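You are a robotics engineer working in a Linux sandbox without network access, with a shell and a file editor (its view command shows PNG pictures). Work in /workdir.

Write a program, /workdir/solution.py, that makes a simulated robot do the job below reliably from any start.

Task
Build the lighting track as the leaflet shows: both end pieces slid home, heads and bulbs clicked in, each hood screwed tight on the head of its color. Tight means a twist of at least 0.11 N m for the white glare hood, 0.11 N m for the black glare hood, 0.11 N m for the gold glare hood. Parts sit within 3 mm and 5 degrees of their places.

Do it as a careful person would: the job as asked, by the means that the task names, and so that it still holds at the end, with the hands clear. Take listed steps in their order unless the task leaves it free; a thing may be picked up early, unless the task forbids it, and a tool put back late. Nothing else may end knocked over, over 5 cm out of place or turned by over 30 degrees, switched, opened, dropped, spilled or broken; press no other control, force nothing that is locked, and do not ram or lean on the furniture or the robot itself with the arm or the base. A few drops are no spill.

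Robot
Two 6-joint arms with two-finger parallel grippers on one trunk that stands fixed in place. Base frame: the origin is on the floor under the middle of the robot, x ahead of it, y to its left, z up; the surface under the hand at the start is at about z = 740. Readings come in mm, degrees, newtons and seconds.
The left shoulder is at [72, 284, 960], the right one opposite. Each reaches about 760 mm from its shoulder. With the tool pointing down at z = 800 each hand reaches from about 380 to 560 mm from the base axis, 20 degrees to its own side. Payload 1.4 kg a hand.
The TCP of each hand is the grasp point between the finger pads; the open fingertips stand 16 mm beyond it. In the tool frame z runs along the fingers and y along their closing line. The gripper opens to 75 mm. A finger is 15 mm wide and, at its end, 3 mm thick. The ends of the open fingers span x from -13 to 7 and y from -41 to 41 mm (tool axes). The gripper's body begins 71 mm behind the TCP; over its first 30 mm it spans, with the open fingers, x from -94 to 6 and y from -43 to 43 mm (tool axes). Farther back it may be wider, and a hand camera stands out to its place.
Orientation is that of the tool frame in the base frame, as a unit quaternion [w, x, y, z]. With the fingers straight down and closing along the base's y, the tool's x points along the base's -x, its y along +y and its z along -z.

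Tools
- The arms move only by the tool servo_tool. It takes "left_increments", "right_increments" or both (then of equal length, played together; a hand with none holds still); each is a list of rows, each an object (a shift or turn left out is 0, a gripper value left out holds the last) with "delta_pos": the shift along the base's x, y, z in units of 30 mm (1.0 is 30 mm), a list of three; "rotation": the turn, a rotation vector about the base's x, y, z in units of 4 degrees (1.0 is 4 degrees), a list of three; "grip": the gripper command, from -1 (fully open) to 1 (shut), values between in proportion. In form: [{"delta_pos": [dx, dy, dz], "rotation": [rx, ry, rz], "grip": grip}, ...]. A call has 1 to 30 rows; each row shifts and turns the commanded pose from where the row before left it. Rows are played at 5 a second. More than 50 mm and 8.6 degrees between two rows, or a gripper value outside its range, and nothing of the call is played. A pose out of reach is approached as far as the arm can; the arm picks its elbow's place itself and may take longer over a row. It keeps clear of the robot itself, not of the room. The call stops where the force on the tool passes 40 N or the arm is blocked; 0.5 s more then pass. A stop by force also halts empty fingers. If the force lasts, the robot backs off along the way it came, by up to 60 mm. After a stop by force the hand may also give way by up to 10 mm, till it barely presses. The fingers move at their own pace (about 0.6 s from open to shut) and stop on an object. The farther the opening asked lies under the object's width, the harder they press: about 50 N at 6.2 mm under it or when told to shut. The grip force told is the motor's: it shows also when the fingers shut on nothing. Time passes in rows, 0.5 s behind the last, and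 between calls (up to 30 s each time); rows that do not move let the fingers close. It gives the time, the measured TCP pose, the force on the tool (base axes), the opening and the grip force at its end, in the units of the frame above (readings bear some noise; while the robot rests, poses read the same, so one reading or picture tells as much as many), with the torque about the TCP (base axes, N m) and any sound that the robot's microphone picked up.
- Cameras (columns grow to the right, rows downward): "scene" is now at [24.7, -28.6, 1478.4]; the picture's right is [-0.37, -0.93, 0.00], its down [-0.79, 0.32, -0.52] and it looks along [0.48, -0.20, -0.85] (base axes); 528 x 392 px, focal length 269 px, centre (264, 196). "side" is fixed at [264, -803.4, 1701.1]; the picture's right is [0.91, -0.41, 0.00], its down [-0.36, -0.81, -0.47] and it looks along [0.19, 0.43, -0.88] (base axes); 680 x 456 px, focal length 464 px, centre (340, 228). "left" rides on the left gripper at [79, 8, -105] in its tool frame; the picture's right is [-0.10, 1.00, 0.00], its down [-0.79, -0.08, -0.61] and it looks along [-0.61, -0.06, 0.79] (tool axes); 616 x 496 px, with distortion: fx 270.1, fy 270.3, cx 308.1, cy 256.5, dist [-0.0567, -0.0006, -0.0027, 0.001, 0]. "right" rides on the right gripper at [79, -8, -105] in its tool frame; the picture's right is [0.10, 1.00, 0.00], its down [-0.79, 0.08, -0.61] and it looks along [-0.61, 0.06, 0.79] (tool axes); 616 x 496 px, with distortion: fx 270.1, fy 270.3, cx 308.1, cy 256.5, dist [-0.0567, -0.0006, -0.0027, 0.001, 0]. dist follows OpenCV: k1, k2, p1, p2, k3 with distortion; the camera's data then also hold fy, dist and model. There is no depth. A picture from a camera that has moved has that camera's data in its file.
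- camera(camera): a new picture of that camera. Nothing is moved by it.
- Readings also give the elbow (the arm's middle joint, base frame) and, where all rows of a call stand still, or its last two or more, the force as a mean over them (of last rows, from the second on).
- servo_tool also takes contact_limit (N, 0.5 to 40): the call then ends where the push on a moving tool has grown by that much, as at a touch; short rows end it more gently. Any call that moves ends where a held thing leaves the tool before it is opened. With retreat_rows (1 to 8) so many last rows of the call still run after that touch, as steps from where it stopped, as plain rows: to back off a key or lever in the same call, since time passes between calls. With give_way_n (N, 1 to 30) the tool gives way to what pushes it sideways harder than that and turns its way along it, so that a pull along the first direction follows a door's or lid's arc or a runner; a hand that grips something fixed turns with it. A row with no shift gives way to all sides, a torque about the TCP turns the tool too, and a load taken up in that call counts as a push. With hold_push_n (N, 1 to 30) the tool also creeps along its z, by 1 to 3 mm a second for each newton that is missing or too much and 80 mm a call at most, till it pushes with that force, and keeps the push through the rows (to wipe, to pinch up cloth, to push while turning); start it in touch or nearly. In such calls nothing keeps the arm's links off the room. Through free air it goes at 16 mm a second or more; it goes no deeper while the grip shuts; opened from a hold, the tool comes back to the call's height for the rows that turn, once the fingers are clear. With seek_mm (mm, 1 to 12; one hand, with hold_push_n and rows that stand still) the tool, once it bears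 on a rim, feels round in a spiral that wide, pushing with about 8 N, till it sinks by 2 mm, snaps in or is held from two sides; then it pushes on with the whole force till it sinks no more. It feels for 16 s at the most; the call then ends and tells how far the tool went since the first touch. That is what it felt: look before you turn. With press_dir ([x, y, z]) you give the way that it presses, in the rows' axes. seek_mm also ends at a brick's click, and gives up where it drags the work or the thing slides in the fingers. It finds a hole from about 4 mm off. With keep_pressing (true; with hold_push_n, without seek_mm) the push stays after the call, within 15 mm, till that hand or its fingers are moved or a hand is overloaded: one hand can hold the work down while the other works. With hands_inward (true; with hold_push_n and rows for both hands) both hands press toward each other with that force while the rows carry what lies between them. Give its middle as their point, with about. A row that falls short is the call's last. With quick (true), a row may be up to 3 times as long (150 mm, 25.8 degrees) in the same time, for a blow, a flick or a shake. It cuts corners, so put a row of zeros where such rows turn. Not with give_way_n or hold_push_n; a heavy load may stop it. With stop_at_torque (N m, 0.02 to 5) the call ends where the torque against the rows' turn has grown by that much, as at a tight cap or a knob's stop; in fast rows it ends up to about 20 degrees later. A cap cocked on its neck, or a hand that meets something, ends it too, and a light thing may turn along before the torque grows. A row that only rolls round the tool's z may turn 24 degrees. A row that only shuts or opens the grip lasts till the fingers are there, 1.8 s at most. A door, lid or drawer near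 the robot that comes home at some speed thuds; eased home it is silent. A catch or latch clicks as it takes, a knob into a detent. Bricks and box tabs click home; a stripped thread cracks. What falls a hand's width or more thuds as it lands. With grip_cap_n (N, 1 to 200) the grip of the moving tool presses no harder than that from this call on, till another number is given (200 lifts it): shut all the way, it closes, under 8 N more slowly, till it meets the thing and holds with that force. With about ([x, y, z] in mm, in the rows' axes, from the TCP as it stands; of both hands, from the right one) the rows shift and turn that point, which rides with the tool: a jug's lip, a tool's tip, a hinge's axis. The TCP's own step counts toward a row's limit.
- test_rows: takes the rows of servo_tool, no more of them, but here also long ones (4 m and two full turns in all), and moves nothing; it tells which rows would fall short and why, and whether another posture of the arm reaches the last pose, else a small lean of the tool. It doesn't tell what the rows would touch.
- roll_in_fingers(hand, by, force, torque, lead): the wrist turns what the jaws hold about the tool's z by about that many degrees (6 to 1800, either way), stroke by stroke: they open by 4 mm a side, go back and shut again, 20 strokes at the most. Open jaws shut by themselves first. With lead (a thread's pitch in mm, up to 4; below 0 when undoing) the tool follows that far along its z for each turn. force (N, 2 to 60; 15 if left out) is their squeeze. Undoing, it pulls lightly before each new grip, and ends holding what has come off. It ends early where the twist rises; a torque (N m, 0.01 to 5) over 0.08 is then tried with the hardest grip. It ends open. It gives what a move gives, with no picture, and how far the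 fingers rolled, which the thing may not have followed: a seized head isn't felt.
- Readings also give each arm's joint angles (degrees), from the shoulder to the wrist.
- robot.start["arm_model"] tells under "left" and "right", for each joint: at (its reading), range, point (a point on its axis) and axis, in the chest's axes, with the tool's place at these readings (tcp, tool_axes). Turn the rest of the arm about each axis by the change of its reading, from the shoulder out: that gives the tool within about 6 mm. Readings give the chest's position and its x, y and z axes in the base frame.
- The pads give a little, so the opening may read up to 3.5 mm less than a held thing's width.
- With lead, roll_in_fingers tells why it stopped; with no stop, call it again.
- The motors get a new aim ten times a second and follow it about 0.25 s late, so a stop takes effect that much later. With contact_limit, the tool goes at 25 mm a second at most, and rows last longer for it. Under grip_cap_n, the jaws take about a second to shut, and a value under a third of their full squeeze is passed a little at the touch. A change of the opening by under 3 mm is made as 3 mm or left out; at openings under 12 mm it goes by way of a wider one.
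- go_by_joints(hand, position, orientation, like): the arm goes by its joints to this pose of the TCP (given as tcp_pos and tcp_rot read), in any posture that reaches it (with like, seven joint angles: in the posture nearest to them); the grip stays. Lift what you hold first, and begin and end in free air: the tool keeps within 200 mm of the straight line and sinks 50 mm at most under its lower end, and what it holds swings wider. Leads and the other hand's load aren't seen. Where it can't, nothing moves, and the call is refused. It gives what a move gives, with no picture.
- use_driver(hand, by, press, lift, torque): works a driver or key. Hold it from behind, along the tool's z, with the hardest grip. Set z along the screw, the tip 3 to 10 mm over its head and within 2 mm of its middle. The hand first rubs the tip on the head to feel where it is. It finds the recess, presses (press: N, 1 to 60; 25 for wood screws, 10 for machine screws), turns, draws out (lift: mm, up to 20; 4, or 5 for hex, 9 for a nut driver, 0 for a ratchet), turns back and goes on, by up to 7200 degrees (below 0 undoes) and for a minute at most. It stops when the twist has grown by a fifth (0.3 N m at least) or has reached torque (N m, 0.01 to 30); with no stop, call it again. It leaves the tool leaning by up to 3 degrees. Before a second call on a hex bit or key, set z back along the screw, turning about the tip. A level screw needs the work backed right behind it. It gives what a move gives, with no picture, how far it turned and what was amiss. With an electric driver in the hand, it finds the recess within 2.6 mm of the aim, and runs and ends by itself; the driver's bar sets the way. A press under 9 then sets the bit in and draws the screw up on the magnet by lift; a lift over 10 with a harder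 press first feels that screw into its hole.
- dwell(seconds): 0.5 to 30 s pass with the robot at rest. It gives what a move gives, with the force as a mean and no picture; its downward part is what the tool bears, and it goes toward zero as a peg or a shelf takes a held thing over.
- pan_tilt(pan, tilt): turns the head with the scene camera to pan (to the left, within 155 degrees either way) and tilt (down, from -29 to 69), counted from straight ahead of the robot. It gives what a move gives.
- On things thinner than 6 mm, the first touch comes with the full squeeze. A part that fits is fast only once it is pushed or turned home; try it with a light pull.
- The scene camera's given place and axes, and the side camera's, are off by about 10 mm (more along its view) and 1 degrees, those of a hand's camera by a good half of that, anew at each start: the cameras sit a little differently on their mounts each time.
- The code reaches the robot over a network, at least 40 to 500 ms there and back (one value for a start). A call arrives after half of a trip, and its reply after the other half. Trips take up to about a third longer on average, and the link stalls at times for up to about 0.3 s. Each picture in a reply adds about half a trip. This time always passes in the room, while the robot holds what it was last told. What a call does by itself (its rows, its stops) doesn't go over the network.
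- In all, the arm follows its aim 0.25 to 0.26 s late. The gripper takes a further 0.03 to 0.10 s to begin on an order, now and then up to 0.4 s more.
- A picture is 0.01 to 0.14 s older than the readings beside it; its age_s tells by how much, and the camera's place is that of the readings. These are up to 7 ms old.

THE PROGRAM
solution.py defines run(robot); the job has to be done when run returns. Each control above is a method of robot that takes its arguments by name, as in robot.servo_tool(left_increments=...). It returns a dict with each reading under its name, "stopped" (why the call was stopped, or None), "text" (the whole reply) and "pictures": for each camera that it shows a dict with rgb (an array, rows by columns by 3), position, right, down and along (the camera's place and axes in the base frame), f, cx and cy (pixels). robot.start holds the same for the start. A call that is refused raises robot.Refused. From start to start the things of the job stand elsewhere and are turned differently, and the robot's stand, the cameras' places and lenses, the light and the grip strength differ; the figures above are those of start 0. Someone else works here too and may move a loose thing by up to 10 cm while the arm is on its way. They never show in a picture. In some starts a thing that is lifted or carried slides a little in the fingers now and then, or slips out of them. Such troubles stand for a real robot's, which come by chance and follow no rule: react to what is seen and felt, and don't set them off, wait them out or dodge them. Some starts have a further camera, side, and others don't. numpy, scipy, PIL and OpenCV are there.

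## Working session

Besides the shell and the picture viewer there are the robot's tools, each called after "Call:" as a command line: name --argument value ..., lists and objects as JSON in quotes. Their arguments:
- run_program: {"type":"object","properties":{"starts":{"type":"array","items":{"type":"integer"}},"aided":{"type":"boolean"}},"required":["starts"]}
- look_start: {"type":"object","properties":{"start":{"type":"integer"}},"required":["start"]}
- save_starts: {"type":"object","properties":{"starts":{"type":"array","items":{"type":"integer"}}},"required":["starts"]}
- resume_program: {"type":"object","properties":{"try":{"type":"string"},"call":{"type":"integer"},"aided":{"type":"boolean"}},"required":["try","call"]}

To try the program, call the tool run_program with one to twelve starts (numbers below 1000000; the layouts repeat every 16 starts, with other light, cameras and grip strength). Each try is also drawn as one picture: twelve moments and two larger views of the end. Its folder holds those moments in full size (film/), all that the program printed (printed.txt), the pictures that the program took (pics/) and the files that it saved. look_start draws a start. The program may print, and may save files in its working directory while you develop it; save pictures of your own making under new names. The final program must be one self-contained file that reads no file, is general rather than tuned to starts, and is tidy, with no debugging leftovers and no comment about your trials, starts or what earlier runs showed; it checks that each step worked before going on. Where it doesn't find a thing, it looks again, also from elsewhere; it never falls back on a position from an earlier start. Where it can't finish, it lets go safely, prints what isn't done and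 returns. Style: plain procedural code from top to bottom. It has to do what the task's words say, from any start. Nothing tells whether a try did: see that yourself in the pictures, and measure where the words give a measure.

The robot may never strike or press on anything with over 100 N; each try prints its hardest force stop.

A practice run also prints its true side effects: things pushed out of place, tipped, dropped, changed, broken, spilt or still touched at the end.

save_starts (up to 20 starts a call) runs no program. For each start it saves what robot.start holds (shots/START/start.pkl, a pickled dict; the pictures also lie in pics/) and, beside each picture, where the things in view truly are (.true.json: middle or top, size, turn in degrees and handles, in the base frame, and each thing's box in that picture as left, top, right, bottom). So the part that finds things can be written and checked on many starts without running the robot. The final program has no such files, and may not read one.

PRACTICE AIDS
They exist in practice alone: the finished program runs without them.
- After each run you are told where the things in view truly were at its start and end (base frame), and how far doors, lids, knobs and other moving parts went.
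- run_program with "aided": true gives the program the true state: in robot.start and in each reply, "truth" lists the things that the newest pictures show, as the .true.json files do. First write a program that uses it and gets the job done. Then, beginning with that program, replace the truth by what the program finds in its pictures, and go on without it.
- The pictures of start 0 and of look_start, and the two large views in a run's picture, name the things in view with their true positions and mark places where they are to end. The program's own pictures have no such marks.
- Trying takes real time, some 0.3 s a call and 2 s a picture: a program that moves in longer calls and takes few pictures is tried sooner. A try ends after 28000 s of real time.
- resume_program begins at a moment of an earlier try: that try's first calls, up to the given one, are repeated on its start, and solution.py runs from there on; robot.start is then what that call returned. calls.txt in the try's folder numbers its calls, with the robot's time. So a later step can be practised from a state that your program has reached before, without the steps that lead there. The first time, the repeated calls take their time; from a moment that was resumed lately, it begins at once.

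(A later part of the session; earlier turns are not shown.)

```bash
cd /workdir; cat src/s01* src/s02* src/s03*
```

```text
"""Builds the lighting track: both end pieces, three heads, three bulbs and three hoods.

Lengths are in mm and angles in degrees. Poses are 4x4 matrices, often stacked.
The work frame has the table top at z = TABLE and is tied to the track. Each arm is
calibrated against the track through its own camera before anything is touched.
"""
import cv2
import numpy as np
from scipy import fft
from scipy.optimize import least_squares
from scipy.spatial import ConvexHull
from scipy.spatial.transform import Rotation

TABLE = 740.0
HANDS = ('left', 'right')
SIDE = {'left': 1, 'right': -1}
COLOURS = ('white', 'black', 'gold')   # order of the heads from the left, as in the leaflet
RANDOM = np.random.default_rng(0)


# ---------------------------------------------------------------- poses

def shift(x, y, z):
    x, y, z = np.broadcast_arrays(x, y, z)
    T = np.zeros(x.shape + (4, 4)) + np.eye(4)
    T[..., :3, 3] = np.stack([x, y, z], -1)
    return T


def offset(v):
    return shift(*np.moveaxis(np.asarray(v, float), -1, 0))


def turn(axis, angle):
    a = np.radians(angle)
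    i, j = (axis + 1) % 3, (axis + 2) % 3
    T = np.zeros(np.shape(a) + (4, 4)) + np.eye(4)
    T[..., i, i] = T[..., j, j] = np.cos(a)
    T[..., j, i] = np.sin(a)
    T[..., i, j] = -np.sin(a)
    return T


def rx(angle):
    return turn(0, angle)


def ry(angle):
    return turn(1, angle)


def rz(angle):
    return turn(2, angle)


def pose(R, p):
    T = offset(p)
    T[..., :3, :3] = R
    return T


def place(T):
    return T[..., :3, 3]


def inverse(T):
    R = np.swapaxes(T[..., :3, :3], -1, -2)
    return pose(R, -(R @ place(T)[..., None])[..., 0])


def apply(T, points):
    points = np.asarray(points, float)
    if points.ndim == 1:
        return T[..., :3, :3] @ points + place(T)
    return points @ np.swapaxes(T[..., :3, :3], -1, -2) + place(T)[..., None, :]


def length(v):
    return np.linalg.norm(v, axis=-1)


def unit(v):
    v = np.asarray(v, float)
    return v / np.maximum(length(v), 1e-12)[..., None]


def nudged(T, step):
    """T shifted by step[:3] and turned about its own origin by the rotation vector step[3:]."""
    step = np.asarray(step, float)
    R = Rotation.from_rotvec(np.radians(step[..., 3:]).reshape(-1, 3)).as_matrix().reshape(step.shape[:-1] + (3, 3))
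    return pose(R @ T[..., :3, :3], place(T) + step[..., :3])


def turned_about(point, rotation):
    """The motion that turns by a rotation vector about a point."""
    rotation = np.asarray(rotation, float)
    return nudged(offset(point), np.concatenate([0 * rotation, rotation], -1)) @ offset(np.negative(point))


def between(A, B):
    """The step that nudges A onto B."""
    R = B[..., :3, :3] @ np.swapaxes(A[..., :3, :3], -1, -2)
    vector = Rotation.from_matrix(R.reshape(-1, 3, 3)).as_rotvec().reshape(R.shape[:-2] + (3,))
    return np.concatenate([place(B) - place(A), np.degrees(vector)], -1)


def angle_between(a, b):
    return np.degrees(np.arccos(np.clip((unit(a) * unit(b)).sum(-1), -1, 1)))


def grid(*axes):
    """All combinations of the given values, as one flat array for each axis."""
    return [a.ravel() for a in np.meshgrid(*axes, indexing='ij')]


DOWN = ry(180)   # fingers straight down, closing along y


# ---------------------------------------------------------------- arm kinematics

JOINT_LOW = np.array([-148, -88, 20, -88, 2, -118.0])
JOINT_HIGH = np.array([173, 118, 175, 88, 178, 118.0])
WRIST_TO_TOOL = shift(-44, 0, -166.3) @ DOWN
SAG = np.array([0, 0.04, 0.1, 0.3, 1.0, 3.0])   # usual give of the joints, degrees per N m


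def shoulder(hand):
    return np.array([60, 300 * SIDE[hand], 960.0])


def arm_frames(hand, q):
    """The frames of the six joints and of the tool."""
    s, q = SIDE[hand], np.moveaxis(q, -1, 0)
    frames = [offset(shoulder(hand)) @ rz(-s * q[0])]
    for link in (shift(20, 0, 0) @ ry(q[1]), shift(0, 0, 264) @ ry(q[2] - 90), shift(245, 0, 60) @ ry(q[3] - 90),
                 shift(0, 0, -74) @ rx(s * (q[4] - 90)), rz(s * q[5]), WRIST_TO_TOOL):
        frames.append(frames[-1] @ link)
    return frames


def nominal_tool(hand, q):
    return arm_frames(hand, q)[-1]


def nominal_joints(hand, T):
    """Joint angles for a tool pose; a pose out of reach gives an elbow angle below its range."""
    s, W = SIDE[hand], T @ inverse(WRIST_TO_TOOL)
    w = place(W) - shoulder(hand)
    swing = np.degrees(np.arctan2(w[..., 1], w[..., 0]))
    M = rz(-swing) @ W
    pitch = np.arctan2(M[..., 0, 2], M[..., 2, 2])
    out = np.hypot(w[..., 0], w[..., 1]) - 20 + 74 * np.sin(pitch)
    up = w[..., 2] + 74 * np.cos(pitch)
    forearm = np.hypot(245, 60)
    bend = np.arccos(np.clip((out ** 2 + up ** 2 - 264 ** 2 - forearm ** 2) / (2 * 264 * forearm), -1, 1))
    upper = np.degrees(np.arctan2(out, up) - np.arctan2(forearm * np.sin(bend), 264 + forearm * np.cos(bend)))
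    elbow = np.degrees(bend + np.arctan2(60, 245))
    return np.stack([-s * swing, upper, elbow, np.degrees(pitch) + 180 - upper - elbow,
                     90 + s * np.degrees(np.arcsin(np.clip(-M[..., 1, 2], -1, 1))),
                     s * np.degrees(np.arctan2(M[..., 1, 0], M[..., 1, 1]))], -1)


def gravity_torques(hand, q):
    frames = arm_frames(hand, q)
    p = [place(f) for f in frames]
    masses = [(1.3, (p[1] + p[2]) / 2, 1), (1.0, (p[2] + p[3]) / 2, 2), (0.45, (p[3] + p[4]) / 2, 3),
              (0.4, p[4], 4), (0.7, apply(frames[6], [-38, 0, -95]), 5)]
    torques = []
    for j, (axis, sign) in enumerate([(2, 0), (1, 1), (1, 1), (1, 1), (0, SIDE[hand]), (2, SIDE[hand])]):
        moment = sum(9.81e-3 * kg * (centre - p[j]) for kg, centre, last in masses if last >= j)
        torques.append(sign * (moment[..., 0] * frames[j][..., 1, axis] - moment[..., 1] * frames[j][..., 0, axis]))
    return np.stack(torques, -1)


# An arm's errors: its base (0:6), its joints' zeros (6:12), their give (12:18) and its camera's mount (18:24).

def arm_base(hand, errors):
    T = offset(shoulder(hand))
    return nudged(T, errors[..., :6]) @ inverse(T)


def true_tool(hand, q, errors):
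    bent = q + errors[..., 6:12] + (SAG + errors[..., 12:18]) * gravity_torques(hand, q)
    return arm_base(hand, errors) @ nominal_tool(hand, bent)


def true_joints(hand, T, errors):
    """The joint readings at which the tool truly stands at T."""
    bent = nominal_joints(hand, inverse(arm_base(hand, errors)) @ T)
    q = bent - errors[6:12]
    q = q - (SAG + errors[12:18]) * gravity_torques(hand, q)
    q[..., 2] = np.where(bent[..., 2] < JOINT_LOW[2], 0, q[..., 2])
    return q


def camera_mount(hand, errors):
    s = SIDE[hand]
    axes = [[-0.0975 * s, -0.7885, -0.6073], [0.9952, -0.0772 * s, -0.0595 * s], [0, -0.6102, 0.7922]]
    return nudged(pose(Rotation.from_matrix(axes).as_matrix(), [78.9, 8 * s, -104.5]), errors[..., 18:24])


def joint_margin(q):
    return np.minimum(q - JOINT_LOW, JOINT_HIGH - q).min(-1)


def jacobian(hand, q):
    """How the tool shifts (mm) and turns (degrees) for each degree of each joint; a column for each joint."""
    return between(nominal_tool(hand, q), nominal_tool(hand, q + 0.01 * np.eye(6))).T / 0.01


def joint_torques(hand, q, force, torque=(0, 0, 0)):
    """The joints' torques (N m) that make the tool bear on something with this force (N) and torque (N m)."""
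    return np.r_[np.degrees(force) / 1000, torque] @ jacobian(hand, q)


# ---------------------------------------------------------------- shapes
# A model is a list of convex solids and flat marks. Each row of its edges holds a point,
# the edge's direction, the normals of the two faces that meet there, and their rounding.

EDGE_STEP = 3.0
UP = (0, 0, 1.0)


def line_edge(a, b, n1, n2, rounding=0.0, step=EDGE_STEP):
    a, b = np.asarray(a, float), np.asarray(b, float)
    count = max(2, int(length(b - a) / step))
    t = (np.arange(count)[:, None] + 0.5) / count
    return np.hstack([a + t * (b - a), np.tile(np.r_[unit(b - a), n1, n2, rounding], (count, 1))])


def ring_edge(r, z, n1, n2, x=0.0):
    a = np.linspace(0, 2 * np.pi, max(8, int(2 * np.pi * r / EDGE_STEP)), endpoint=False)
    c, s, one = np.cos(a), np.sin(a), np.ones(len(a))
    return np.c_[x + r * c, r * s, z * one, -s, c, 0 * one,
                 n1[0] * c, n1[0] * s, n1[1] * one, n2[0] * c, n2[0] * s, n2[1] * one, 0 * one]


def box(x0, x1, y0, y1, z0, z1, tone, rounding=0.0, step=EDGE_STEP):
    ends = np.array([[x0, y0, z0], [x1, y1, z1]], float)
    core = ends + [[rounding], [-rounding]]
    edges = []
    for k, u, v in zip(*grid((0, 1, 2), (0, 1), (0, 1))):
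        i, j = (k + 1) % 3, (k + 2) % 3
        line = core.copy()
        line[:, i], line[:, j] = core[u, i], core[v, j]
        edges.append(line_edge(*line, np.eye(3)[i] * (2 * u - 1), np.eye(3)[j] * (2 * v - 1), rounding, step))
    planes = np.c_[np.vstack([-np.eye(3), np.eye(3)]), np.r_[-ends[0], ends[1]] - 0.4 * rounding]
    return dict(edges=np.vstack(edges), hull=np.stack(grid(*ends.T), -1), planes=planes, cones=[], tone=tone)


def lathe(profile, tone):
    """A convex solid turned about z; the profile lists (radius, z) from the bottom up."""
    p = np.array(profile, float)
    d = np.diff(p, axis=0)
    normals = np.vstack([[0, -1], unit(np.c_[d[:, 1], -d[:, 0]]), [0, 1]])
    a = np.arange(16) * np.pi / 8
    c, s = np.cos(a), np.sin(a)
    planes = [np.c_[n[0] * c, n[0] * s, n[1] + 0 * c, 0.98 * n[0] * r + n[1] * z + 0 * c]
              for (r, z), n in zip(p, normals[1:-1])]
    return dict(edges=np.vstack([ring_edge(r, z, normals[i], normals[i + 1]) for i, (r, z) in enumerate(p)]),
                hull=np.vstack([np.c_[r * c, r * s, z + 0 * c] for r, z in p]),
                planes=np.vstack(planes + [[0, 0, -1, -p[0, 1]], [0, 0, 1, p[-1, 1]]]),
                cones=[np.r_[p[i], p[i + 1], normals[i + 1]] for i in range(len(d))], tone=tone)


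def wedge(corners, tone='black'):
    return dict(edges=np.zeros((0, 13)), hull=np.array(corners, float), cones=[], tone=tone,
                planes=np.unique(ConvexHull(corners).equations.round(6), axis=0) * [1, 1, 1, -1])


def slot_mark(x, y, half_x, half_y, z, tone):
    c = [(x + i * half_x, y + j * half_y, z) for i, j in ((-1, -1), (1, -1), (1, 1), (-1, 1))]
    return dict(edges=np.vstack([line_edge(c[i - 1], c[i], UP, UP) for i in range(4)]), facing=1, tone=tone)


def disc_mark(r, z, tone, x=0.0, facing=1):
    return dict(edges=ring_edge(r, z, (0, facing), (0, facing), x), facing=facing, tone=tone)


def model(solids, marks=()):
    hull = np.vstack([s['hull'] for s in solids])
    return dict(solids=solids, marks=marks, hull=hull, radius=length(hull).max(),
                edges=np.vstack([s['edges'] for s in [*solids, *marks]]),
                cones=np.array([c for s in solids for c in s['cones']]).reshape(-1, 6),
                planes=np.vstack([s['planes'] for s in solids]),
                first=np.cumsum([0] + [len(s['planes']) for s in solids[:-1]]))


TRACK_TOP, BOARD_TOP, TRACK_HALF, SLOT_PITCH = 32.0, 12.0, 190.0, 110.0


def make_model(kind, colour='white'):
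    if kind == 'track':
        return model([box(-37.5, 37.5, -280, 280, 0, BOARD_TOP, 'wood', step=6),
                      box(-18, 18, -TRACK_HALF, TRACK_HALF, BOARD_TOP, TRACK_TOP, 'white', step=6)],
                     [slot_mark(0, k * SLOT_PITCH, 6.9, 25.3, TRACK_TOP, 'black') for k in (-1, 0, 1)])
    if kind == 'head block':
        return model([box(-140, 140, -30, 30, -11, 11, 'wood', step=6)],
                     [slot_mark(95 * k, 0, 26.35, 7.25, 11, 'any') for k in (-1, 0, 1)])
    if kind == 'bulb block':
        return model([box(-105, 105, -27.5, 27.5, -11, 11, 'wood', step=6)],
                     [disc_mark(10.4, 11, 'any', 80 * k) for k in (-1, 0, 1)])
    if kind == 'leaflet':
        stand = [(x, y, z) for x in (-208, 208) for y, z in ((-146, -3), (146, -3), (-63, -173))]
        return model([box(-210, 210, -148, 148, -2, 0, 'white', step=8), wedge(stand, 'white')])
    if kind == 'feed':
        return model([box(-36, 20.2, -18, 18, -13, 13, 'white', 1.5), box(20.2, 36, -14.25, 14.25, -8.3, 2.6, 'white')],
                     [disc_mark(8.9, 13, 'any', -16.1), disc_mark(3, 13.3, 'any', 8.1)])
    if kind == 'cap':
        return model([box(-3.1, 19, -18, 18, -13, 13, 'white', 1.5), box(-19, -3.1, -14.25, 14.25, -8.3, 2.6, 'white')])
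    if kind == 'head':
        return model([box(-25, 25, -5.85, 5.85, -44.5, -34, 'black'), box(-31, 31, -16.1, 16.1, -34, -13.6, colour, 2),
                      lathe([(7, -13.6), (7, 3.9)], colour), lathe([(24.8, 3.9), (29, 7.9), (29, 36.1)], colour),
                      lathe([(24.9, 36.1), (24.9, 44.5)], colour)], [disc_mark(22.8, 44.5, colour)])
    if kind == 'bulb':
        return model([lathe([(9.1, -25.5), (9.1, -11.3)], 'white'), lathe([(9.5, -11.3), (25, 10.6), (25, 25)], 'white')],
                     [disc_mark(22.5, 25, 'white'), disc_mark(6.9, 25.3, 'gold')])
    return model([lathe([(29, -23), (29, 23)], colour)], [disc_mark(22.2, 23, 'any'), disc_mark(25, -23, 'any', facing=-1)])


def gripper_model(width):
    """The fingers and the gripper's body, in the tool frame."""
    solids = [box(-94, 9, -width / 2 - 28, width / 2 + 28, -200, -56, 'black', step=200)]
    tip = [(6.6, 0, 16), (6.6, 2.6, 16), (-5, 0, 16), (-5, 2.6, 16)]
    knee = [(6.6, 0, -13), (6.6, 7.8, -13), (-29, 0, -13), (-29, 7.8, -13)]
    root = [(7, 0, -57), (7, 26, -57), (-70, 0, -57), (-70, 26, -57)]
    for s in (1, -1):
        solids += [wedge((np.array(c) + [0, width / 2, 0]) * [1, s, 1]) for c in (tip + knee, knee + root)]
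    return model(solids)


def gap(shape, points):
    """How far points (in the model's frame) lie outside the model; never more than the true distance."""
    beyond = points.astype(np.float32) @ shape['planes'][:, :3].T.astype(np.float32) - shape['planes'][:, 3].astype(np.float32)
    return np.maximum.reduceat(beyond, shape['first'], axis=-1).min(-1)


def hidden(shape, eye, points, grow=0.0):
    """Which points the model hides from the eye, all in the model's frame."""
    distance, normals = length(points - eye), shape['planes'][:, :3]
    slope = unit(points - eye) @ normals.T
    slope[abs(slope) < 1e-9] = 1e-9
    t = (shape['planes'][:, 3] + grow - normals @ eye) / slope
    enter = np.maximum.reduceat(np.where(slope < 0, t, 0), shape['first'], axis=1)
    leave = np.minimum.reduceat(np.where(slope > 0, t, 1e9), shape['first'], axis=1)
    return (enter + 1 < np.minimum(leave, distance[:, None])).any(1)


def outline(shape, eye):
    """Points and directions of the edges and contours that face the eye, in the model's frame."""
    e = shape['edges']
    n1, n2, ray = e[:, 6:9], e[:, 9:12], unit(eye - e[:, :3])
    a, b = (n1 * ray).sum(1), (n2 * ray).sum(1)
    out = unit(np.where(((a > 0) != (b > 0))[:, None], n1 * abs(b)[:, None] + n2 * abs(a)[:, None], n1 + n2))
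    rows = [np.c_[e[:, :3] + out * e[:, 12:], e[:, 3:6]][np.maximum(a, b) > 0.08]]
    for r0, z0, r1, z1, nr, nz in shape['cones']:
        cosine = (r0 - nz * (eye[2] - z0) / nr) / max(np.hypot(eye[0], eye[1]), 1e-6)
        if abs(cosine) < 0.97:
            for bearing in np.arctan2(eye[1], eye[0]) + np.array([1, -1]) * np.arccos(cosine):
                u = np.array([np.cos(bearing), np.sin(bearing), 0])
                rows.append(line_edge(r0 * u + [0, 0, z0], r1 * u + [0, 0, z1], UP, UP)[:, :6])
    rows = np.vstack(rows)
    return rows[:, :3], rows[:, 3:]


# ---------------------------------------------------------------- pictures
# A thing is a dict with its name, kind, colour, model and pose T (None while it is not found).

THINGS = {}
TABLE_COLOUR = {}   # for each camera
TONES = ('white', 'black', 'gold', 'wood', 'table')


def known_things(*left_out):
    return [t for t in THINGS.values() if t['T'] is not None and not any(t is o for o in left_out)]


def project(view, points):
    """Pixels and depths of points."""
    X = (np.asarray(points, float) - place(view['T'])) @ view['T'][:3, :3]
    return view['centre'] + view['f'] * X[..., :2] / np.maximum(X[..., 2:], 1), X[..., 2]


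def ray(view, pixels):
    xy = (np.asarray(pixels, float) - view['centre']) / view['f']
    return unit(np.concatenate([xy, np.ones(xy.shape[:-1] + (1,))], -1) @ view['T'][:3, :3].T)


def on_level(view, pixels, z):
    r = ray(view, pixels)
    return place(view['T']) + r * ((z - view['T'][2, 3]) / np.minimum(r[..., 2], -0.01))[..., None]


def sample(image, pixels):
    h, w = image.shape[:2]
    u = np.clip(np.round(pixels), 0, [w - 1, h - 1]).astype(int)
    return image[u[..., 1], u[..., 0]]


def in_sight(view, points):
    pixels, depth = project(view, points)
    return (depth > 20) & sample(view['clear'], pixels)


def ramp(x, low, high):
    return np.clip(2 * (x - low) / (high - low) - 1, -1, 1)


def sort_tones(view):
    """How well each pixel suits each tone, from -100 to 100; colours count against the table's."""
    image = cv2.GaussianBlur(view['rgb'].astype(np.float32), (0, 0), 0.9) + 3
    colour = np.log(np.dstack([image[..., 0] / image[..., 1], image[..., 1] / image[..., 2], image.mean(2)]))
    if view['camera'] not in TABLE_COLOUR:
        spots = np.stack(grid(np.arange(220, 800, 8), np.arange(-700, 700, 8), TABLE), -1)
        seen = sample(colour, project(view, spots[in_sight(view, spots)])[0])
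        ruddy = seen[:, 0] - seen[:, 1]
        TABLE_COLOUR[view['camera']] = np.median(seen[ruddy > np.percentile(ruddy, 85) - 0.12], 0).astype(np.float32)
    red, yellow, light = np.moveaxis(colour - TABLE_COLOUR[view['camera']], -1, 0)
    plain = ramp(yellow, 0.2, 0.13)
    grey = np.minimum(ramp(red, -0.08, -0.16), plain)
    tones = [np.minimum(grey, ramp(light, -0.8, -0.3)),
             np.maximum(np.minimum(grey, ramp(light, 0, -0.4)), np.minimum(ramp(light, -0.9, -1.4), ramp(yellow, 0.5, 0.3))),
             ramp(yellow, 0.42, 0.62),
             np.minimum(ramp(yellow, 0.09, 0.16), ramp(yellow, 0.65, 0.5)),
             np.minimum(np.minimum(-grey, plain), ramp(light, -1.4, -0.9))]
    view['tones'] = {name: (100 * t).astype(np.int8) for name, t in zip(TONES, tones)}


def make_view(picture, camera):
    """A picture without lens distortion, with the camera's pose as the robot gives it."""
    rgb, f = np.ascontiguousarray(picture['rgb']), picture['f']
    centre = np.array([picture['cx'], picture['cy']]) - 0.5
    inside = np.ones(rgb.shape[:2], np.uint8)
    if picture.get('dist') is not None:
        lens = np.array([[f, 0, centre[0]], [0, picture['fy'], centre[1]], [0, 0, 1]])
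        centre = centre + [30, 25]
        straight = np.array([[f, 0, centre[0]], [0, f, centre[1]], [0, 0, 1]])
        maps = cv2.initUndistortRectifyMap(lens, np.array(picture['dist'], float), None, straight,
                                           (rgb.shape[1] + 60, rgb.shape[0] + 50), cv2.CV_32FC1)
        rgb = cv2.remap(rgb, *maps, cv2.INTER_CUBIC, borderMode=cv2.BORDER_REPLICATE)
        inside = cv2.remap(inside, *maps, cv2.INTER_NEAREST)
    inside = cv2.erode(inside, np.ones((7, 7), np.uint8), borderValue=0) > 0
    axes = Rotation.from_matrix(np.c_[picture['right'], picture['down'], picture['along']]).as_matrix()
    return dict(camera=camera, rgb=rgb, f=f, centre=centre, inside=inside, clear=inside, T=pose(axes, picture['position']))


def polygon(view, corners):
    """The picture of a convex body, cut off close to the camera; None if it lies behind."""
    pixels, depth = project(view, corners)
    depth = depth - 12
    if depth.min() > 0:
        return pixels
    if depth.max() <= 0:
        return None
    i, j = grid(np.nonzero(depth > 0)[0], np.nonzero(depth <= 0)[0])
    cuts = corners[i] + (corners[j] - corners[i]) * (depth[i] / (depth[i] - depth[j]))[:, None]
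    return project(view, np.vstack([corners[depth > 0], cuts]))[0]


def paint(canvas, view, shape, T, inks, origin=0.0, scale=1.0):
    """Paints a model's solids from back to front, each tone with its ink."""
    eye = (place(view['T']) - place(T)) @ T[:3, :3]
    solids = sorted(shape['solids'], key=lambda s: -abs((s['hull'][0, 2] + s['hull'][-1, 2]) / 2 - eye[2]))
    patches = [(s['hull'], s['tone']) for s in solids]
    patches += [(m['edges'][:, :3], m['tone']) for m in shape['marks'] if m['facing'] * (eye[2] - m['edges'][0, 2]) > 0]
    for corners, tone in patches:
        pixels = polygon(view, apply(T, corners))
        if pixels is not None:
            points = np.round(((pixels - origin + 0.5) * scale - 0.5) * 16).astype(np.int32)
            cv2.fillConvexPoly(canvas, cv2.convexHull(points), inks[tone], cv2.LINE_8, 4)


def mask_gripper(view):
    covered = np.zeros(view['inside'].shape, np.uint8)
    paint(covered, view, gripper_model(view['width']), view['tool'], {'black': 1})
    view['clear'] = view['inside'] & (cv2.dilate(covered, np.ones((7, 7), np.uint8)) == 0)


def evidence(view, others):
    """For each tone, how far each pixel speaks for a thing of that tone that is not one of the others."""
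    explained = np.zeros(view['clear'].shape, bool)
    for tone in TONES[:4]:
        inks = {t: int(t in (tone, 'any') or (t, tone) == ('white', 'black')) for t in (*TONES, 'any')}
        covered = np.zeros(explained.shape, np.uint8)
        for other in others:
            if any(inks[s['tone']] for s in other['model']['solids']):
                paint(covered, view, other['model'], other['T'], inks)
        explained |= (cv2.dilate(covered, np.ones((5, 5), np.uint8)) > 0) & (view['tones'][tone] > -30)
    return {tone: np.where(explained, np.float32(-0.15), view['tones'][tone] * np.float32(0.01)) * view['clear']
            for tone in TONES[:4]}


def match(view, maps, shape, poses, reach, detail=45):
    """Swings each pose about the camera by up to reach pixels to suit the picture; gives them best first, with scores."""
    tones = sorted({s['tone'] for s in [*shape['solids'], *shape['marks']]} - {'any'})
    inks = {t: tuple(float(t == name) for name in tones) for t in (*tones, 'any')}
    size = np.array(view['clear'].shape[::-1])
    pixels = project(view, apply(poses, shape['hull']))[0].reshape(-1, 2)
    low, high = np.clip(pixels.min(0) - 1, -reach, size), np.clip(pixels.max(0) + 1, 0, size + reach)
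    step = max(1, int(round((high - low).max() / detail)))
    slide, low = int(np.ceil(reach / step)), np.floor(low).astype(int)
    cells = np.maximum(np.ceil((high - low) / step).astype(int), 2)
    move = np.float32([[1, 0, slide * step - low[0]], [0, 1, slide * step - low[1]]])
    field = np.dstack([cv2.resize(cv2.warpAffine(maps[t], move, tuple((cells + 2 * slide) * step), flags=cv2.INTER_NEAREST),
                                  tuple(cells + 2 * slide), interpolation=cv2.INTER_AREA) for t in tones])
    found, scores = [], []
    for T in poses:
        canvas = np.zeros((2 * cells[1], 2 * cells[0], len(tones)), np.float32)
        paint(canvas, view, shape, T, inks, low, 2 / step)
        table = cv2.matchTemplate(field, cv2.resize(canvas, tuple(cells), interpolation=cv2.INTER_AREA), cv2.TM_CCORR)
        _, score, _, where = cv2.minMaxLoc(table)
        middle = (low + high) / 2
        target = middle + (np.array(where) - slide) * step
        eye = offset(place(view['T']))
        swing = np.degrees(np.cross(ray(view, middle), ray(view, target)))
        found.append(nudged(eye, np.r_[0, 0, 0, swing]) @ inverse(eye) @ T)
        scores.append(score * step ** 2)
    order = np.argsort(scores)[::-1]
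    return np.array(found)[order], np.array(scores)[order]


def edge_points(view, points, directions):
    """Pixels and picture normals of edge points; those seen end-on are left out."""
    pixels, depth = project(view, points)
    along = project(view, points + 0.5 * directions)[0] - pixels
    keep = length(along) * depth / view['f'] > 0.12
    return dict(X=points[keep], pixels=pixels[keep], depth=depth[keep], normal=unit(along[keep])[:, ::-1] * [1, -1])


def visible_edges(view, shape, T, others):
    eye = apply(inverse(T), place(view['T']))
    points, directions = outline(shape, eye)
    X = apply(T, points)
    keep = np.nonzero(in_sight(view, X))[0]
    if len(keep):
        keep = keep[~hidden(shape, eye, points[keep])]
    for other in others:
        back = inverse(other['T'])
        sight = place(other['T']) - place(view['T'])
        aside = length(np.cross(sight, unit(place(T) - place(view['T']))))
        if len(keep) and aside < other['model']['radius'] + shape['radius']:
            keep = keep[~hidden(other['model'], apply(back, place(view['T'])), apply(back, X[keep]), 0.3)]
    return edge_points(view, X[keep], directions[keep] @ T[:3, :3].T)


def search_edges(view, edges, reach):
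    """For each edge point, the way in pixels to the likeliest edge across it, and that edge's weight."""
    if 'smooth' not in view:
        view['smooth'] = cv2.GaussianBlur(view['rgb'].astype(np.float32), (0, 0), 0.7)
    steps = np.arange(-np.ceil(reach) - 2, np.ceil(reach) + 2.1, 0.5)
    normal = edges['normal']
    profile = 0
    for aside in (-1.3, 0, 1.3):
        line = (edges['pixels'] + aside * normal[:, ::-1] * [-1, 1])[:, None] + steps[:, None] * normal[:, None]
        profile = profile + cv2.remap(view['smooth'], line.astype(np.float32), None, cv2.INTER_LINEAR,
                                      borderMode=cv2.BORDER_REPLICATE) / 3
    slope = length(profile[:, 2:] - profile[:, :-2])
    steps, middle = steps[2:-2], slope[:, 1:-1]
    strength = middle * np.clip(np.sqrt(90 / (profile[:, 2:-2].mean(2) + 10)), 0.8, 1.6)
    peak = (middle >= slope[:, :-2]) & (middle > slope[:, 2:]) & (strength > 3.5)
    score = peak * np.minimum(strength, 25) ** 0.7 * np.exp(-0.5 * (steps / (0.6 * reach)) ** 2)
    i, j = np.arange(len(score)), score.argmax(1)
    a, b, c = slope[i, j], slope[i, j + 1], slope[i, j + 2]
    weight = (score[i, j] > 0) * np.clip(strength[i, j] / 14, 0, 1) ** 2
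    return np.where(weight > 0, steps[j] + 0.25 * (a - c) / np.minimum(a - 2 * b + c, -1e-6), 0), weight


def edge_equations(view, edges, reach, origin):
    """Normal equations for a nudge about origin that lays the edges on the picture's, and how many lie on it now."""
    if not len(edges['X']):
        return np.zeros((6, 6)), np.zeros(6), np.zeros(2)
    miss, weight = search_edges(view, edges, reach)
    hits = np.array([(np.sqrt(weight) * (abs(miss) < np.maximum(0.9, 0.8 * view['f'] / edges['depth']))).sum(), len(miss)])
    weight = weight / (1 + (miss / (0.25 * reach + 0.1)) ** 2) ** 2 * np.minimum(1, view['f'] / edges['depth'])
    xy, normal = (edges['pixels'] - view['centre']) / view['f'], edges['normal']
    pull = (np.c_[normal, -(normal * xy).sum(1)] * (view['f'] / edges['depth'])[:, None]) @ view['T'][:3, :3].T
    J = np.c_[pull, np.radians(np.cross(edges['X'] - origin, pull))]
    return J.T @ (J * weight[:, None]), J.T @ (weight * miss), hits


def fit_edges(view, shape, T, prior, stiffness, others, reaches=(6, 4, 3, 2, 2)):
    """Lays the model's edges on the picture, held towards the prior pose with the given 6x6 stiffness."""
    for reach in reaches:
        H, b, hits = edge_equations(view, visible_edges(view, shape, T, others), reach, place(T))
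        T = nudged(T, np.linalg.solve(H + stiffness, b - stiffness @ between(prior, T)))
    return dict(T=T, info=H, support=hits[0] / max(hits[1], 1), count=hits[1])


def fit_jointly(views, shape, T, stiffness, others, reaches=(7, 5, 3, 2, 2)):
    """Like fit_edges for several views, each of which may see the thing a little off, as its camera's pose is."""
    slack, prior, local = spring(1.5, 1.5, 1.5, 0.4, 0.4, 0.4), T, [T] * len(views)
    for reach in reaches:
        terms = [edge_equations(v, visible_edges(v, shape, L, others), reach, place(L)) for v, L in zip(views, local)]
        H, b, hits = (np.array(column) for column in zip(*terms))
        b = b[..., None] + H @ between(T, np.array(local))[..., None]
        give = np.linalg.inv(H + slack)
        info = (slack @ give @ H).sum(0)
        step = np.linalg.solve(info + stiffness, (slack @ give @ b).sum(0)[:, 0] - stiffness @ between(prior, T))
        local = nudged(T, (give @ (b + slack @ step[:, None]))[..., 0])
        T = nudged(T, step)
    return dict(T=T, info=info, local=local, support=hits[:, 0].sum() / max(hits[:, 1].sum(), 1), count=hits[:, 1].sum())


def spring(*spreads):
    """Stiffness for given spreads: three in mm, then three in degrees."""
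    return np.diag(1 / np.square(spreads, dtype=float))


def agreement(view, maps, shape, T):
    """The summed evidence under the model's picture, and the number of pixels that tell."""
    inks = {t: i + 1 for i, t in enumerate(TONES[:4])}
    canvas = np.zeros(view['clear'].shape, np.uint8)
    paint(canvas, view, shape, T, {**inks, 'any': 0})
    values = np.concatenate([maps[t][canvas == inks[t]] for t in inks])
    return np.array([values.sum(), (abs(values) > 0.2).sum(), len(values)])
```

```bash
cd /workdir; cat src/s04* src/s05*
```

```text
# ---------------------------------------------------------------- calibration

ERROR_SPREAD = np.r_[20, 20, 10, 1.5, 1.5, 2, [3.0] * 6, 0.4 * SAG + 1e-3, [5.0] * 3, [0.35] * 3]
ARM = {h: dict(errors=np.zeros(24), covariance=np.diag(ERROR_SPREAD ** 2), sightings=[], fingers=None) for h in HANDS}
FINGER_EDGES = ([(6.5, 2.93, 13), (6.45, 7.45, -12), (6.6, 10.09, -19), (6.75, 23.6, -52)],
                [(-6.5, 0.1, 13), (-19.3, 0.1, -2), (-47.6, 2.06, -33)])


def true_camera(hand, q, errors):
    return true_tool(hand, q, errors) @ camera_mount(hand, errors)


def pose_view(view):
    """Gives a hand's view the pose that the arm's calibration tells."""
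    hand = view['camera']
    view['tool'] = true_tool(hand, view['q'], ARM[hand]['errors'])
    view['T'] = view['tool'] @ camera_mount(hand, ARM[hand]['errors'])
    mask_gripper(view)


def fit_fingers(view):
    """Finds where the camera sits on the hand from the outline of the open fingers."""
    hand = view['camera']
    lines = [(line_edge(a, b, UP, UP, step=2), s, s * (1 - 2 * k)) for k, edge in enumerate(FINGER_EDGES)
             for a, b in zip(edge, edge[1:]) for s in (1, -1)]
    points = np.vstack([(e[:, :3] + [0, view['width'] / 2, 0]) * [1, s, 1] for e, s, _ in lines])
    directions = np.vstack([e[:, 3:6] * [1, s, 1] * outward for e, s, outward in lines])
    nominal = camera_mount(hand, np.zeros(24))
    local = {**view, 'T': nominal}
    red = cv2.GaussianBlur(np.log(view['rgb'][..., 0] + np.float32(10)), (0, 0), 1.4)
    rise = np.dstack([cv2.Sobel(red, -1, 1, 0), cv2.Sobel(red, -1, 0, 1)]) / 8
    edges = edge_points(local, points[::2], directions[::2])
    moves = np.stack(grid(*[np.arange(-14, 14.1, 1.0)] * 3), -1)
    contrast = (sample(rise, project(local, edges['X'] - moves[:, None])[0]) * edges['normal']).sum(-1)
    local['T'] = offset(moves[np.clip(contrast, 0, 0.08).mean(1).argmax()]) @ nominal
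    stiffness = spring(*ERROR_SPREAD[18:])
    for reach in (4, 3, 2, 2, 1.5):
        H, b, hits = edge_equations(local, edge_points(local, points, directions), reach, place(local['T']))
        local['T'] = nudged(local['T'], np.linalg.solve(H + stiffness, -b - stiffness @ between(nominal, local['T'])))
    best = ARM[hand]['fingers']
    if hits[0] / hits[1] > (best['support'] if best else 0.5):
        ARM[hand]['fingers'] = dict(support=hits[0] / hits[1], step=between(nominal, local['T']),
                                    weight=whitener(H, [0.25] * 3 + [0.05] * 3))


def whitener(info, floor):
    """Weights for a pose measured with the given information, and never better than the floor."""
    covariance = np.linalg.inv(info + 1e-6 * np.eye(6)) + np.diag(np.square(floor))
    return np.linalg.inv(np.linalg.cholesky(covariance))


def solve_arm(hand):
    arm, track = ARM[hand], THINGS['track']['T']

    def misfit(errors):
        terms = [errors / ERROR_SPREAD]
        if arm['fingers']:
            terms.append(arm['fingers']['weight'] @ (errors[18:] - arm['fingers']['step']))
        if arm['sightings']:
            q, camera, seen, weight = (np.array(column) for column in zip(*arm['sightings']))
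            expected = camera @ inverse(true_camera(hand, q, errors)) @ track
            terms.append((weight @ between(seen, expected)[..., None]).ravel())
        return np.concatenate(terms)

    result = least_squares(misfit, arm['errors'], x_scale=ERROR_SPREAD, loss='soft_l1', f_scale=3)
    arm['errors'], arm['covariance'] = result.x, np.linalg.inv(result.jac.T @ result.jac)


def camera_spread(hand, q):
    """Covariance of the camera's pose at the joint angles q, as the calibration stands."""
    arm = ARM[hand]
    moved = true_camera(hand, q[..., None, :], arm['errors'] + np.diag(ERROR_SPREAD) * 0.01)
    J = between(true_camera(hand, q, arm['errors'])[..., None, :, :], moved) / (0.01 * ERROR_SPREAD[:, None])
    return np.swapaxes(J, -1, -2) @ arm['covariance'] @ J + np.diag([0.5] * 3 + [0.02] * 3)


def sight_track(view):
    """Finds the track in a hand's view and adds that to the arm's calibration."""
    hand, track = view['camera'], THINGS['track']
    spread = camera_spread(hand, view['q'])
    cameras = nudged(view['T'], RANDOM.multivariate_normal(np.zeros(6), 1.5 * spread, 60))
    poses = view['T'] @ inverse(cameras) @ track['T']
    middles = project(view, place(poses))[0]
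    reach = min(3 * middles.std(0).max() + 4, 70)
    maps = evidence(view, [])
    for shrink in (0.5, 0.25, 0.12):
        best = match(view, maps, track['model'], poses, reach, detail=110)[0][:4]
        cameras = nudged(view['T'], RANDOM.multivariate_normal(np.zeros(6), shrink ** 2 * spread, (12, 4)))
        poses, reach = np.concatenate([best, (view['T'] @ inverse(cameras) @ best).reshape(-1, 4, 4)]), reach * 0.5 + 2
    fits = [fit_edges(view, track['model'], T, T, spring(15, 15, 15, 3, 3, 3), [], (8, 6, 4, 3, 2, 2)) for T in best]
    fit = max(fits, key=lambda f: f['support'])
    if fit['support'] > 0.5 and fit['count'] > 120:
        ARM[hand]['sightings'].append((view['q'], view['T'], fit['T'], whitener(0.3 * fit['info'], [0.7] * 3 + [0.1] * 3)))
        solve_arm(hand)
        pose_view(view)
        return True
    return False


def find_track(view):
    """Finds the track on its board in the head camera's picture."""
    track = THINGS['track']
    x, y = np.meshgrid(np.arange(150, 900, 5.0), np.arange(-900, 900, 5.0))
    pixels = project(view, np.dstack([x, y, 0 * x + TABLE + 20]))[0].astype(np.float32)
    maps = evidence(view, [])
    above = np.dstack([cv2.remap(m, pixels, None, cv2.INTER_LINEAR)
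                       for m in (maps['wood'], np.maximum(maps['white'], maps['black']), view['tones']['table'] * np.float32(0.01))])
    candidates = []
    for yaw in range(-45, 46, 3):
        u, v = np.meshgrid(np.arange(-300, 301, 5.0), np.arange(-300, 301, 5.0))
        local = abs(apply(rz(-yaw), np.dstack([u, v, 0 * u])))
        rail, board, margin = ((local[..., 0] < a) & (local[..., 1] < b) for a, b in ((18, TRACK_HALF), (37.5, 280), (52, 295)))
        kernel = np.dstack([board & ~rail, 2 * rail, margin & ~board]).astype(np.float32)
        score = sum(cv2.filter2D(above[..., k], -1, kernel[..., k], borderType=cv2.BORDER_CONSTANT) for k in range(3))
        i = np.unravel_index(score.argmax(), score.shape)
        candidates.append((score[i] / kernel.sum(), x[i], y[i], yaw))
    score, x, y, yaw = max(candidates)
    if score < 0.25:
        return False
    T = shift(x, y, TABLE) @ rz(yaw)
    track['T'] = fit_edges(view, track['model'], T, T, spring(8, 8, 0.01, 0.01, 0.01, 2), [], (2, 2, 1.5))['T']
    return True


# ---------------------------------------------------------------- clearance

OPEN = 75.0
FAR = 40.0   # clearances are not told apart beyond this
CHEST = model([box(-250, 175, -430, 430, TABLE, 868, 'black', step=200)])
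HAND_POINTS = {}


def hand_points(hand, width):
    """Points on the fingers and balls round the rest of the hand: rows of x, y, z, radius in the tool frame."""
    key = (hand, round(width))
    if key not in HAND_POINTS:
        rows = []
        for z in (16, 8, 0, -10, -20, -32, -45, -58):
            back = np.interp(z, (-58, 13, 16), (-72, -6.5, -5))
            thick = np.interp(z, (-58, -13, 16), (27, 7.7, 2.6))
            for x in np.linspace(back, 6.6, int((6.6 - back) / 11) + 2):
                rows += [(x, s * (width / 2 + y), z, 0) for s in (1, -1) for y in (0, thick)]
        half = max(36, width / 2 + 18)
        rows += [(x, y, -76, 11) for x in np.linspace(-85, -2, 6) for y in np.linspace(-half, half, 7)]
        rows += [(-44, 0, z, 34) for z in (-105, -135, -165, -195)]
        rows += [(x, 4 * SIDE[hand], -114, 10) for x in (0, 15, 30, 45, 60)]
        HAND_POINTS[key] = np.array(rows)
    camera = apply(camera_mount(hand, ARM[hand]['errors']), np.stack(grid((-15, 0, 15), (-9, 0, 9), (-3, -19)), -1))
    return np.vstack([HAND_POINTS[key], np.pad(camera, ((0, 0), (0, 1)), constant_values=5)]).astype(np.float32)


def skin(shape):
    """Points all over a model, as rows of x, y, z, 0."""
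    if 'skin' not in shape:
        rows = [shape['edges'][::3, :3]]
        a = np.arange(16) * np.pi / 8
        for r0, z0, r1, z1, _, _ in shape['cones']:
            rows += [np.c_[r * np.cos(a), r * np.sin(a), z + 0 * a] for r, z in np.linspace((r0, z0), (r1, z1), 4)[1:-1]]
        shape['skin'] = np.pad(np.vstack(rows), ((0, 0), (0, 1))).astype(np.float32)
    return shape['skin']


def room(poses, balls, obstacles, floor=TABLE):
    """For each pose, the least clearance of the balls that ride on it from the floor and from the obstacles."""
    points, radii = balls[:, :3], balls[:, 3]
    least = np.minimum((poses[:, 2, :3] @ points.T - radii).min(1) + poses[:, 2, 3] - floor, FAR)
    extent = (length(points) + radii).max()
    for obstacle in obstacles:
        hull, local = obstacle['model']['hull'], inverse(obstacle['T']) @ poses
        middle, half = (hull.max(0) + hull.min(0)) / 2, (hull.max(0) - hull.min(0)) / 2
        near = np.nonzero((least > -15) & (length(np.maximum(abs(place(local) - middle) - half, 0)) < extent + FAR))[0]
        for first in range(0, len(near), 500):
            rows = near[first:first + 500]
            X = apply(local[rows], points)
            i, j = np.nonzero((abs(X - middle) - half).max(-1) - radii < least[rows, None])
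            if len(i):
                np.minimum.at(least, rows[i], gap(obstacle['model'], X[i, j]) - radii[j])
    return least


def obstacles_for(hand, *left_out):
    return known_things(*left_out) + [dict(model=CHEST, T=arm_base(hand, ARM[hand]['errors']))]


def arm_room(hand, q):
    """For each row of joint angles, the clearance of the hand, its load and the wrist: from things, and from the cruising level."""
    arm = ARM[hand]
    balls, load = hand_points(hand, width_of(hand)), arm['load']
    if load:
        carried = skin(load['model']).copy()
        carried[:, :3] = apply(arm['hold'], carried[:, :3])
        balls = np.vstack([balls, carried])
    bodies = [(true_tool(hand, q, arm['errors']), balls),
              (arm_base(hand, arm['errors']) @ arm_frames(hand, q)[3], np.array([[0, 0, 0, 45.0], [0, 0, -60, 40]]))]
    return np.min([[room(*body, obstacles_for(hand, load)), room(*body, [], CRUISE)] for body in bodies], 0).T


# ---------------------------------------------------------------- moving

ROBOT = {}
FRICTION = np.array([0.08, 0.22, 0.12, 0.5, 0.55, 0.45])   # how far each joint trails its aim
STIFFNESS = np.array([5.3, 5.3, 5.2, 0.245, 0.195, 0.17])   # N m for each degree that it is held behind its aim
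CRUISE = TABLE + 62   # journeys pass above every loose part


class Setback(Exception):
    """A step did not work out and has to be planned anew."""


def command(name, **arguments):
    try:
        reply = getattr(ROBOT['robot'], name)(**arguments)
    except ROBOT['robot'].Refused as refusal:
        raise Setback(f'{name} was refused: {refusal}') from None
    if 'left_tcp_pos' in reply:
        ROBOT['reading'] = reply
    return reply


def joints_of(hand):
    """The joint angles, worked out from the tool's reading, which is the finer one."""
    reading = ROBOT['reading']
    w, x, y, z = reading[hand + '_tcp_rot']
    told = np.delete(np.array(reading[hand + '_joint angles'], float), 2)
    q = nominal_joints(hand, pose(Rotation.from_quat([x, y, z, w]).as_matrix(), reading[hand + '_tcp_pos']))
    return q if abs(q - told).max() < 0.5 else told


def width_of(hand):
    return float(ROBOT['reading'][hand + '_width'])


def tool_of(hand):
    return true_tool(hand, joints_of(hand), ARM[hand]['errors'])


def joints_for(hand, T):
    return true_joints(hand, T, ARM[hand]['errors'])


def rows_for(poses):
    steps = between(poses[:-1], poses[1:])
    return [{'delta_pos': (s[:3] / 30).tolist(), 'rotation': (s[3:] / 4).tolist()} for s in steps]


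def send(hand, aims, rest=1, **options):
    """Takes the joints' aims through the given rows. Gives the last reply."""
    arm = ARM[hand]
    aims = np.vstack([joints_of(hand) + arm['lag'], aims] + [aims[-1]] * rest)
    rows = rows_for(nominal_tool(hand, aims))
    for first in range(0, len(rows), 30):
        reply = command('servo_tool', **{hand + '_increments': rows[first:first + 30]}, **options)
        arm['heard'] += str(reply.get('heard') or '')
        if reply['stopped']:
            break
    arm['lag'] = np.zeros(6) if reply['stopped'] else aims[-1] - joints_of(hand)
    check_load(hand)
    return reply


def check_load(hand):
    """Makes sure that the fingers still stand apart by what they took."""
    arm = ARM[hand]
    thing = arm['load']
    if thing and width_of(hand) < 0.6 * arm['span']:
        thing['T'] = tool_of(hand) @ arm['hold']
        arm.update(load=None, hold=None)
        lose(thing)
        raise Setback(f'the {thing["name"]} slipped out of the fingers')


def play(hand, path, rest=1, **options):
    """Follows rows of joint angles through free air, aiming ahead by the joints' friction."""
    lag, aims = ARM[hand]['lag'], []
    for step, target in zip(np.diff(np.vstack([joints_of(hand), path]), axis=0), path):
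        change = np.where(abs(step) > 0.004, np.sign(step) * FRICTION, np.clip(lag, -FRICTION, FRICTION)) - lag
        lag = lag + np.sign(change) * np.minimum(abs(change), np.maximum(0.55 * FRICTION, 0.3 * abs(change)))
        aims.append(target + lag)
    reply = send(hand, aims, rest, **options)
    ARM[hand]['lag'] = np.clip(ARM[hand]['lag'], -FRICTION, FRICTION)
    return reply


def paced(hand, waypoints, pace):
    """Rows along a line through joint waypoints, eased in and out, at up to pace mm a row."""
    dense = np.vstack([waypoints[:1]] + [np.linspace(a, b, 13)[1:] for a, b in zip(waypoints, waypoints[1:])])
    poses = nominal_tool(hand, dense)
    steps = between(poses[:-1], poses[1:])
    effort = np.r_[0, np.cumsum(np.maximum(length(steps[:, :3]), 5.6 * length(steps[:, 3:])) + 1e-9)]
    count = int(np.ceil(effort[-1] / pace)) + 3
    speeds = np.minimum(np.minimum(np.arange(count) + 1, np.arange(count, 0, -1) * 0.6), 2)
    speeds = speeds if speeds.max() / speeds.sum() * effort[-1] <= pace * 1.1 else np.ones(count)
    marks = np.cumsum(speeds) / speeds.sum() * effort[-1]
    return np.stack([np.interp(marks, effort, column) for column in dense.T], -1)


def line_to(hand, T):
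    """Joint waypoints of the straight way from where the tool is to T."""
    start = tool_of(hand)
    step = between(start, T)
    count = int(max(length(step[:3]) / 15, length(step[3:]) / 4)) + 2
    waypoints = joints_for(hand, nudged(start, np.linspace(0, 1, count)[:, None] * step))
    if joint_margin(waypoints[1:]).min() < 0.7:
        raise Setback('a pose is out of reach')
    return waypoints


def move_straight(hand, T, pace=20.0, **options):
    return play(hand, paced(hand, line_to(hand, T), pace), **options)


def settle(hand, T, tolerance=1.0):
    """Trims the tool onto T."""
    for _ in range(4):
        miss = between(tool_of(hand), T)
        if length(miss[:3]) < tolerance and length(miss[3:]) < 0.6 * tolerance:
            return
        move_straight(hand, T, 5)


def pressing_aim(hand, T, force):
    """Joint aims beyond the pose T, at which the tool stands at T if it meets this force."""
    q = joints_for(hand, T)
    if joint_margin(q) < 0:
        raise Setback('a pose is out of reach')
    return q + joint_torques(hand, q, force) * (1 / STIFFNESS + SAG + ARM[hand]['errors'][12:18])


def bear(hand, T, force, rows=4):
    """Lets the tool bear on the work at T with this force (N), without its soft wrist turning aside."""
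    start, aim = joints_of(hand) + ARM[hand]['lag'], pressing_aim(hand, T, force)
    step = between(nominal_tool(hand, start), nominal_tool(hand, aim))
    rows = max(rows, int(length(step[:3]) / 20) + 1, int(length(step[3:]) / 4) + 1)
    return send(hand, np.linspace(start, aim, rows + 1)[1:])


def bear_along(hand, poses, force):
    """Like bear for a row of poses from the present one on, aiming ahead by the joints' friction."""
    aims = np.array([pressing_aim(hand, T, force) for T in poses])
    return send(hand, aims[1:] + FRICTION * np.clip(np.diff(aims, axis=0) / 0.3, -1, 1))


def loaded_tool(hand):
    """The tool's pose, allowing for how the joints give under what it bears on."""
    arm = ARM[hand]
    torques = STIFFNESS * (arm['lag'] - np.clip(arm['lag'], -FRICTION, FRICTION))
    return true_tool(hand, joints_of(hand) - (SAG + arm['errors'][12:18]) * torques, arm['errors'])


def route(hand, goal):
    """Joint waypoints to the goal that keep the hand and its load clear, or None."""
    start = joints_of(hand)
    ends = arm_room(hand, np.array([start, goal])) - [2, 5]

    def spare(waypoints, slope):
        dense = np.vstack([np.linspace(a, b, int(abs(b - a).max() / 2.5) + 2) for a, b in zip(waypoints, waypoints[1:])])
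        tips = place(nominal_tool(hand, dense))
        wanted = np.minimum(ends[0] + slope * length(tips - tips[0])[:, None], ends[1] + slope * length(tips - tips[-1])[:, None])
        return (arm_room(hand, dense) - np.minimum(wanted, 22)).min()

    def raised(q, height):
        T = true_tool(hand, q, ARM[hand]['errors'])
        inward = unit((shoulder(hand) - place(T)) * [1, 1, 0])
        options = joints_for(hand, offset(np.array([0, 0, height]) + np.arange(0, 1.6, 0.3)[:, None] * height * inward) @ T)
        return options[np.argmax(np.minimum(joint_margin(options), 3))]

    tries = [[start, goal]]
    for height in (30, 60, 100, 150):
        tries += [[start, raised((start + goal) / 2, height), goal], [start, raised(start, height), raised(goal, height), goal]]
    for height in (40, 90) * 20:
        via = raised(np.clip((start + goal) / 2 + RANDOM.normal(0, 18, 6), JOINT_LOW + 8, JOINT_HIGH - 8), 100)
        tries.append([start, raised(start, height), via, raised(goal, height), goal])
    for slope in (0.15, 0.03):
        for waypoints in map(np.array, tries):
            if joint_margin(waypoints[1:]).min() > 1 and spare(waypoints, slope) >= 0:
                return waypoints
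    return None


def travel(hand, goal):
    """Takes the hand to the joint angles by a clear way, with the other hand parked."""
    other = HANDS[hand == 'left']
    if not ARM[other]['parked'] and not ARM[hand].get('parking'):
        park(other)
    ARM[hand]['parked'] = False
    for _ in range(3):
        waypoints = route(hand, goal)
        if waypoints is None:
            raise Setback('no clear way')
        reply = play(hand, paced(hand, waypoints, 30 if ARM[hand]['load'] else 40), rest=2)
        if ARM[hand]['load'] and reply['stopped']:
            raise Setback(f'stopped on the way: {reply["stopped"]}')
        if abs(joints_of(hand) - goal).max() < 2.5:
            return
    raise Setback('the arm does not get there')


def park(hand):
    """Swings the arm out to its own side, clear of the other arm and of the head camera's sight."""
    ARM[hand]['parking'] = True
    try:
        travel(hand, nominal_joints(hand, shift(150, 580 * SIDE[hand], 1010) @ rz(72 * SIDE[hand]) @ DOWN))
    finally:
        ARM[hand]['parking'] = False
    ARM[hand]['parked'] = True


def set_grip(hand, width):
    grip = float(np.clip(1 - 2 * width / OPEN, -1, 1))
    command('servo_tool', **{hand + '_increments': [{'grip': grip}]})


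def look(hand):
    view = make_view(command('camera', camera=hand)['pictures'][hand], hand)
    view.update(q=joints_of(hand), width=width_of(hand))
    pose_view(view)
    sort_tones(view)
    return view


def look_from_head(pan=0):
    command('pan_tilt', pan=pan, tilt=55)
    view = make_view(command('camera', camera='scene')['pictures']['scene'], 'scene')
    covered = np.zeros(view['inside'].shape, np.uint8)
    paint(covered, view, CHEST, np.eye(4), {'black': 1})
    view['clear'] = view['inside'] & (covered == 0)
    sort_tones(view)
    return view
```

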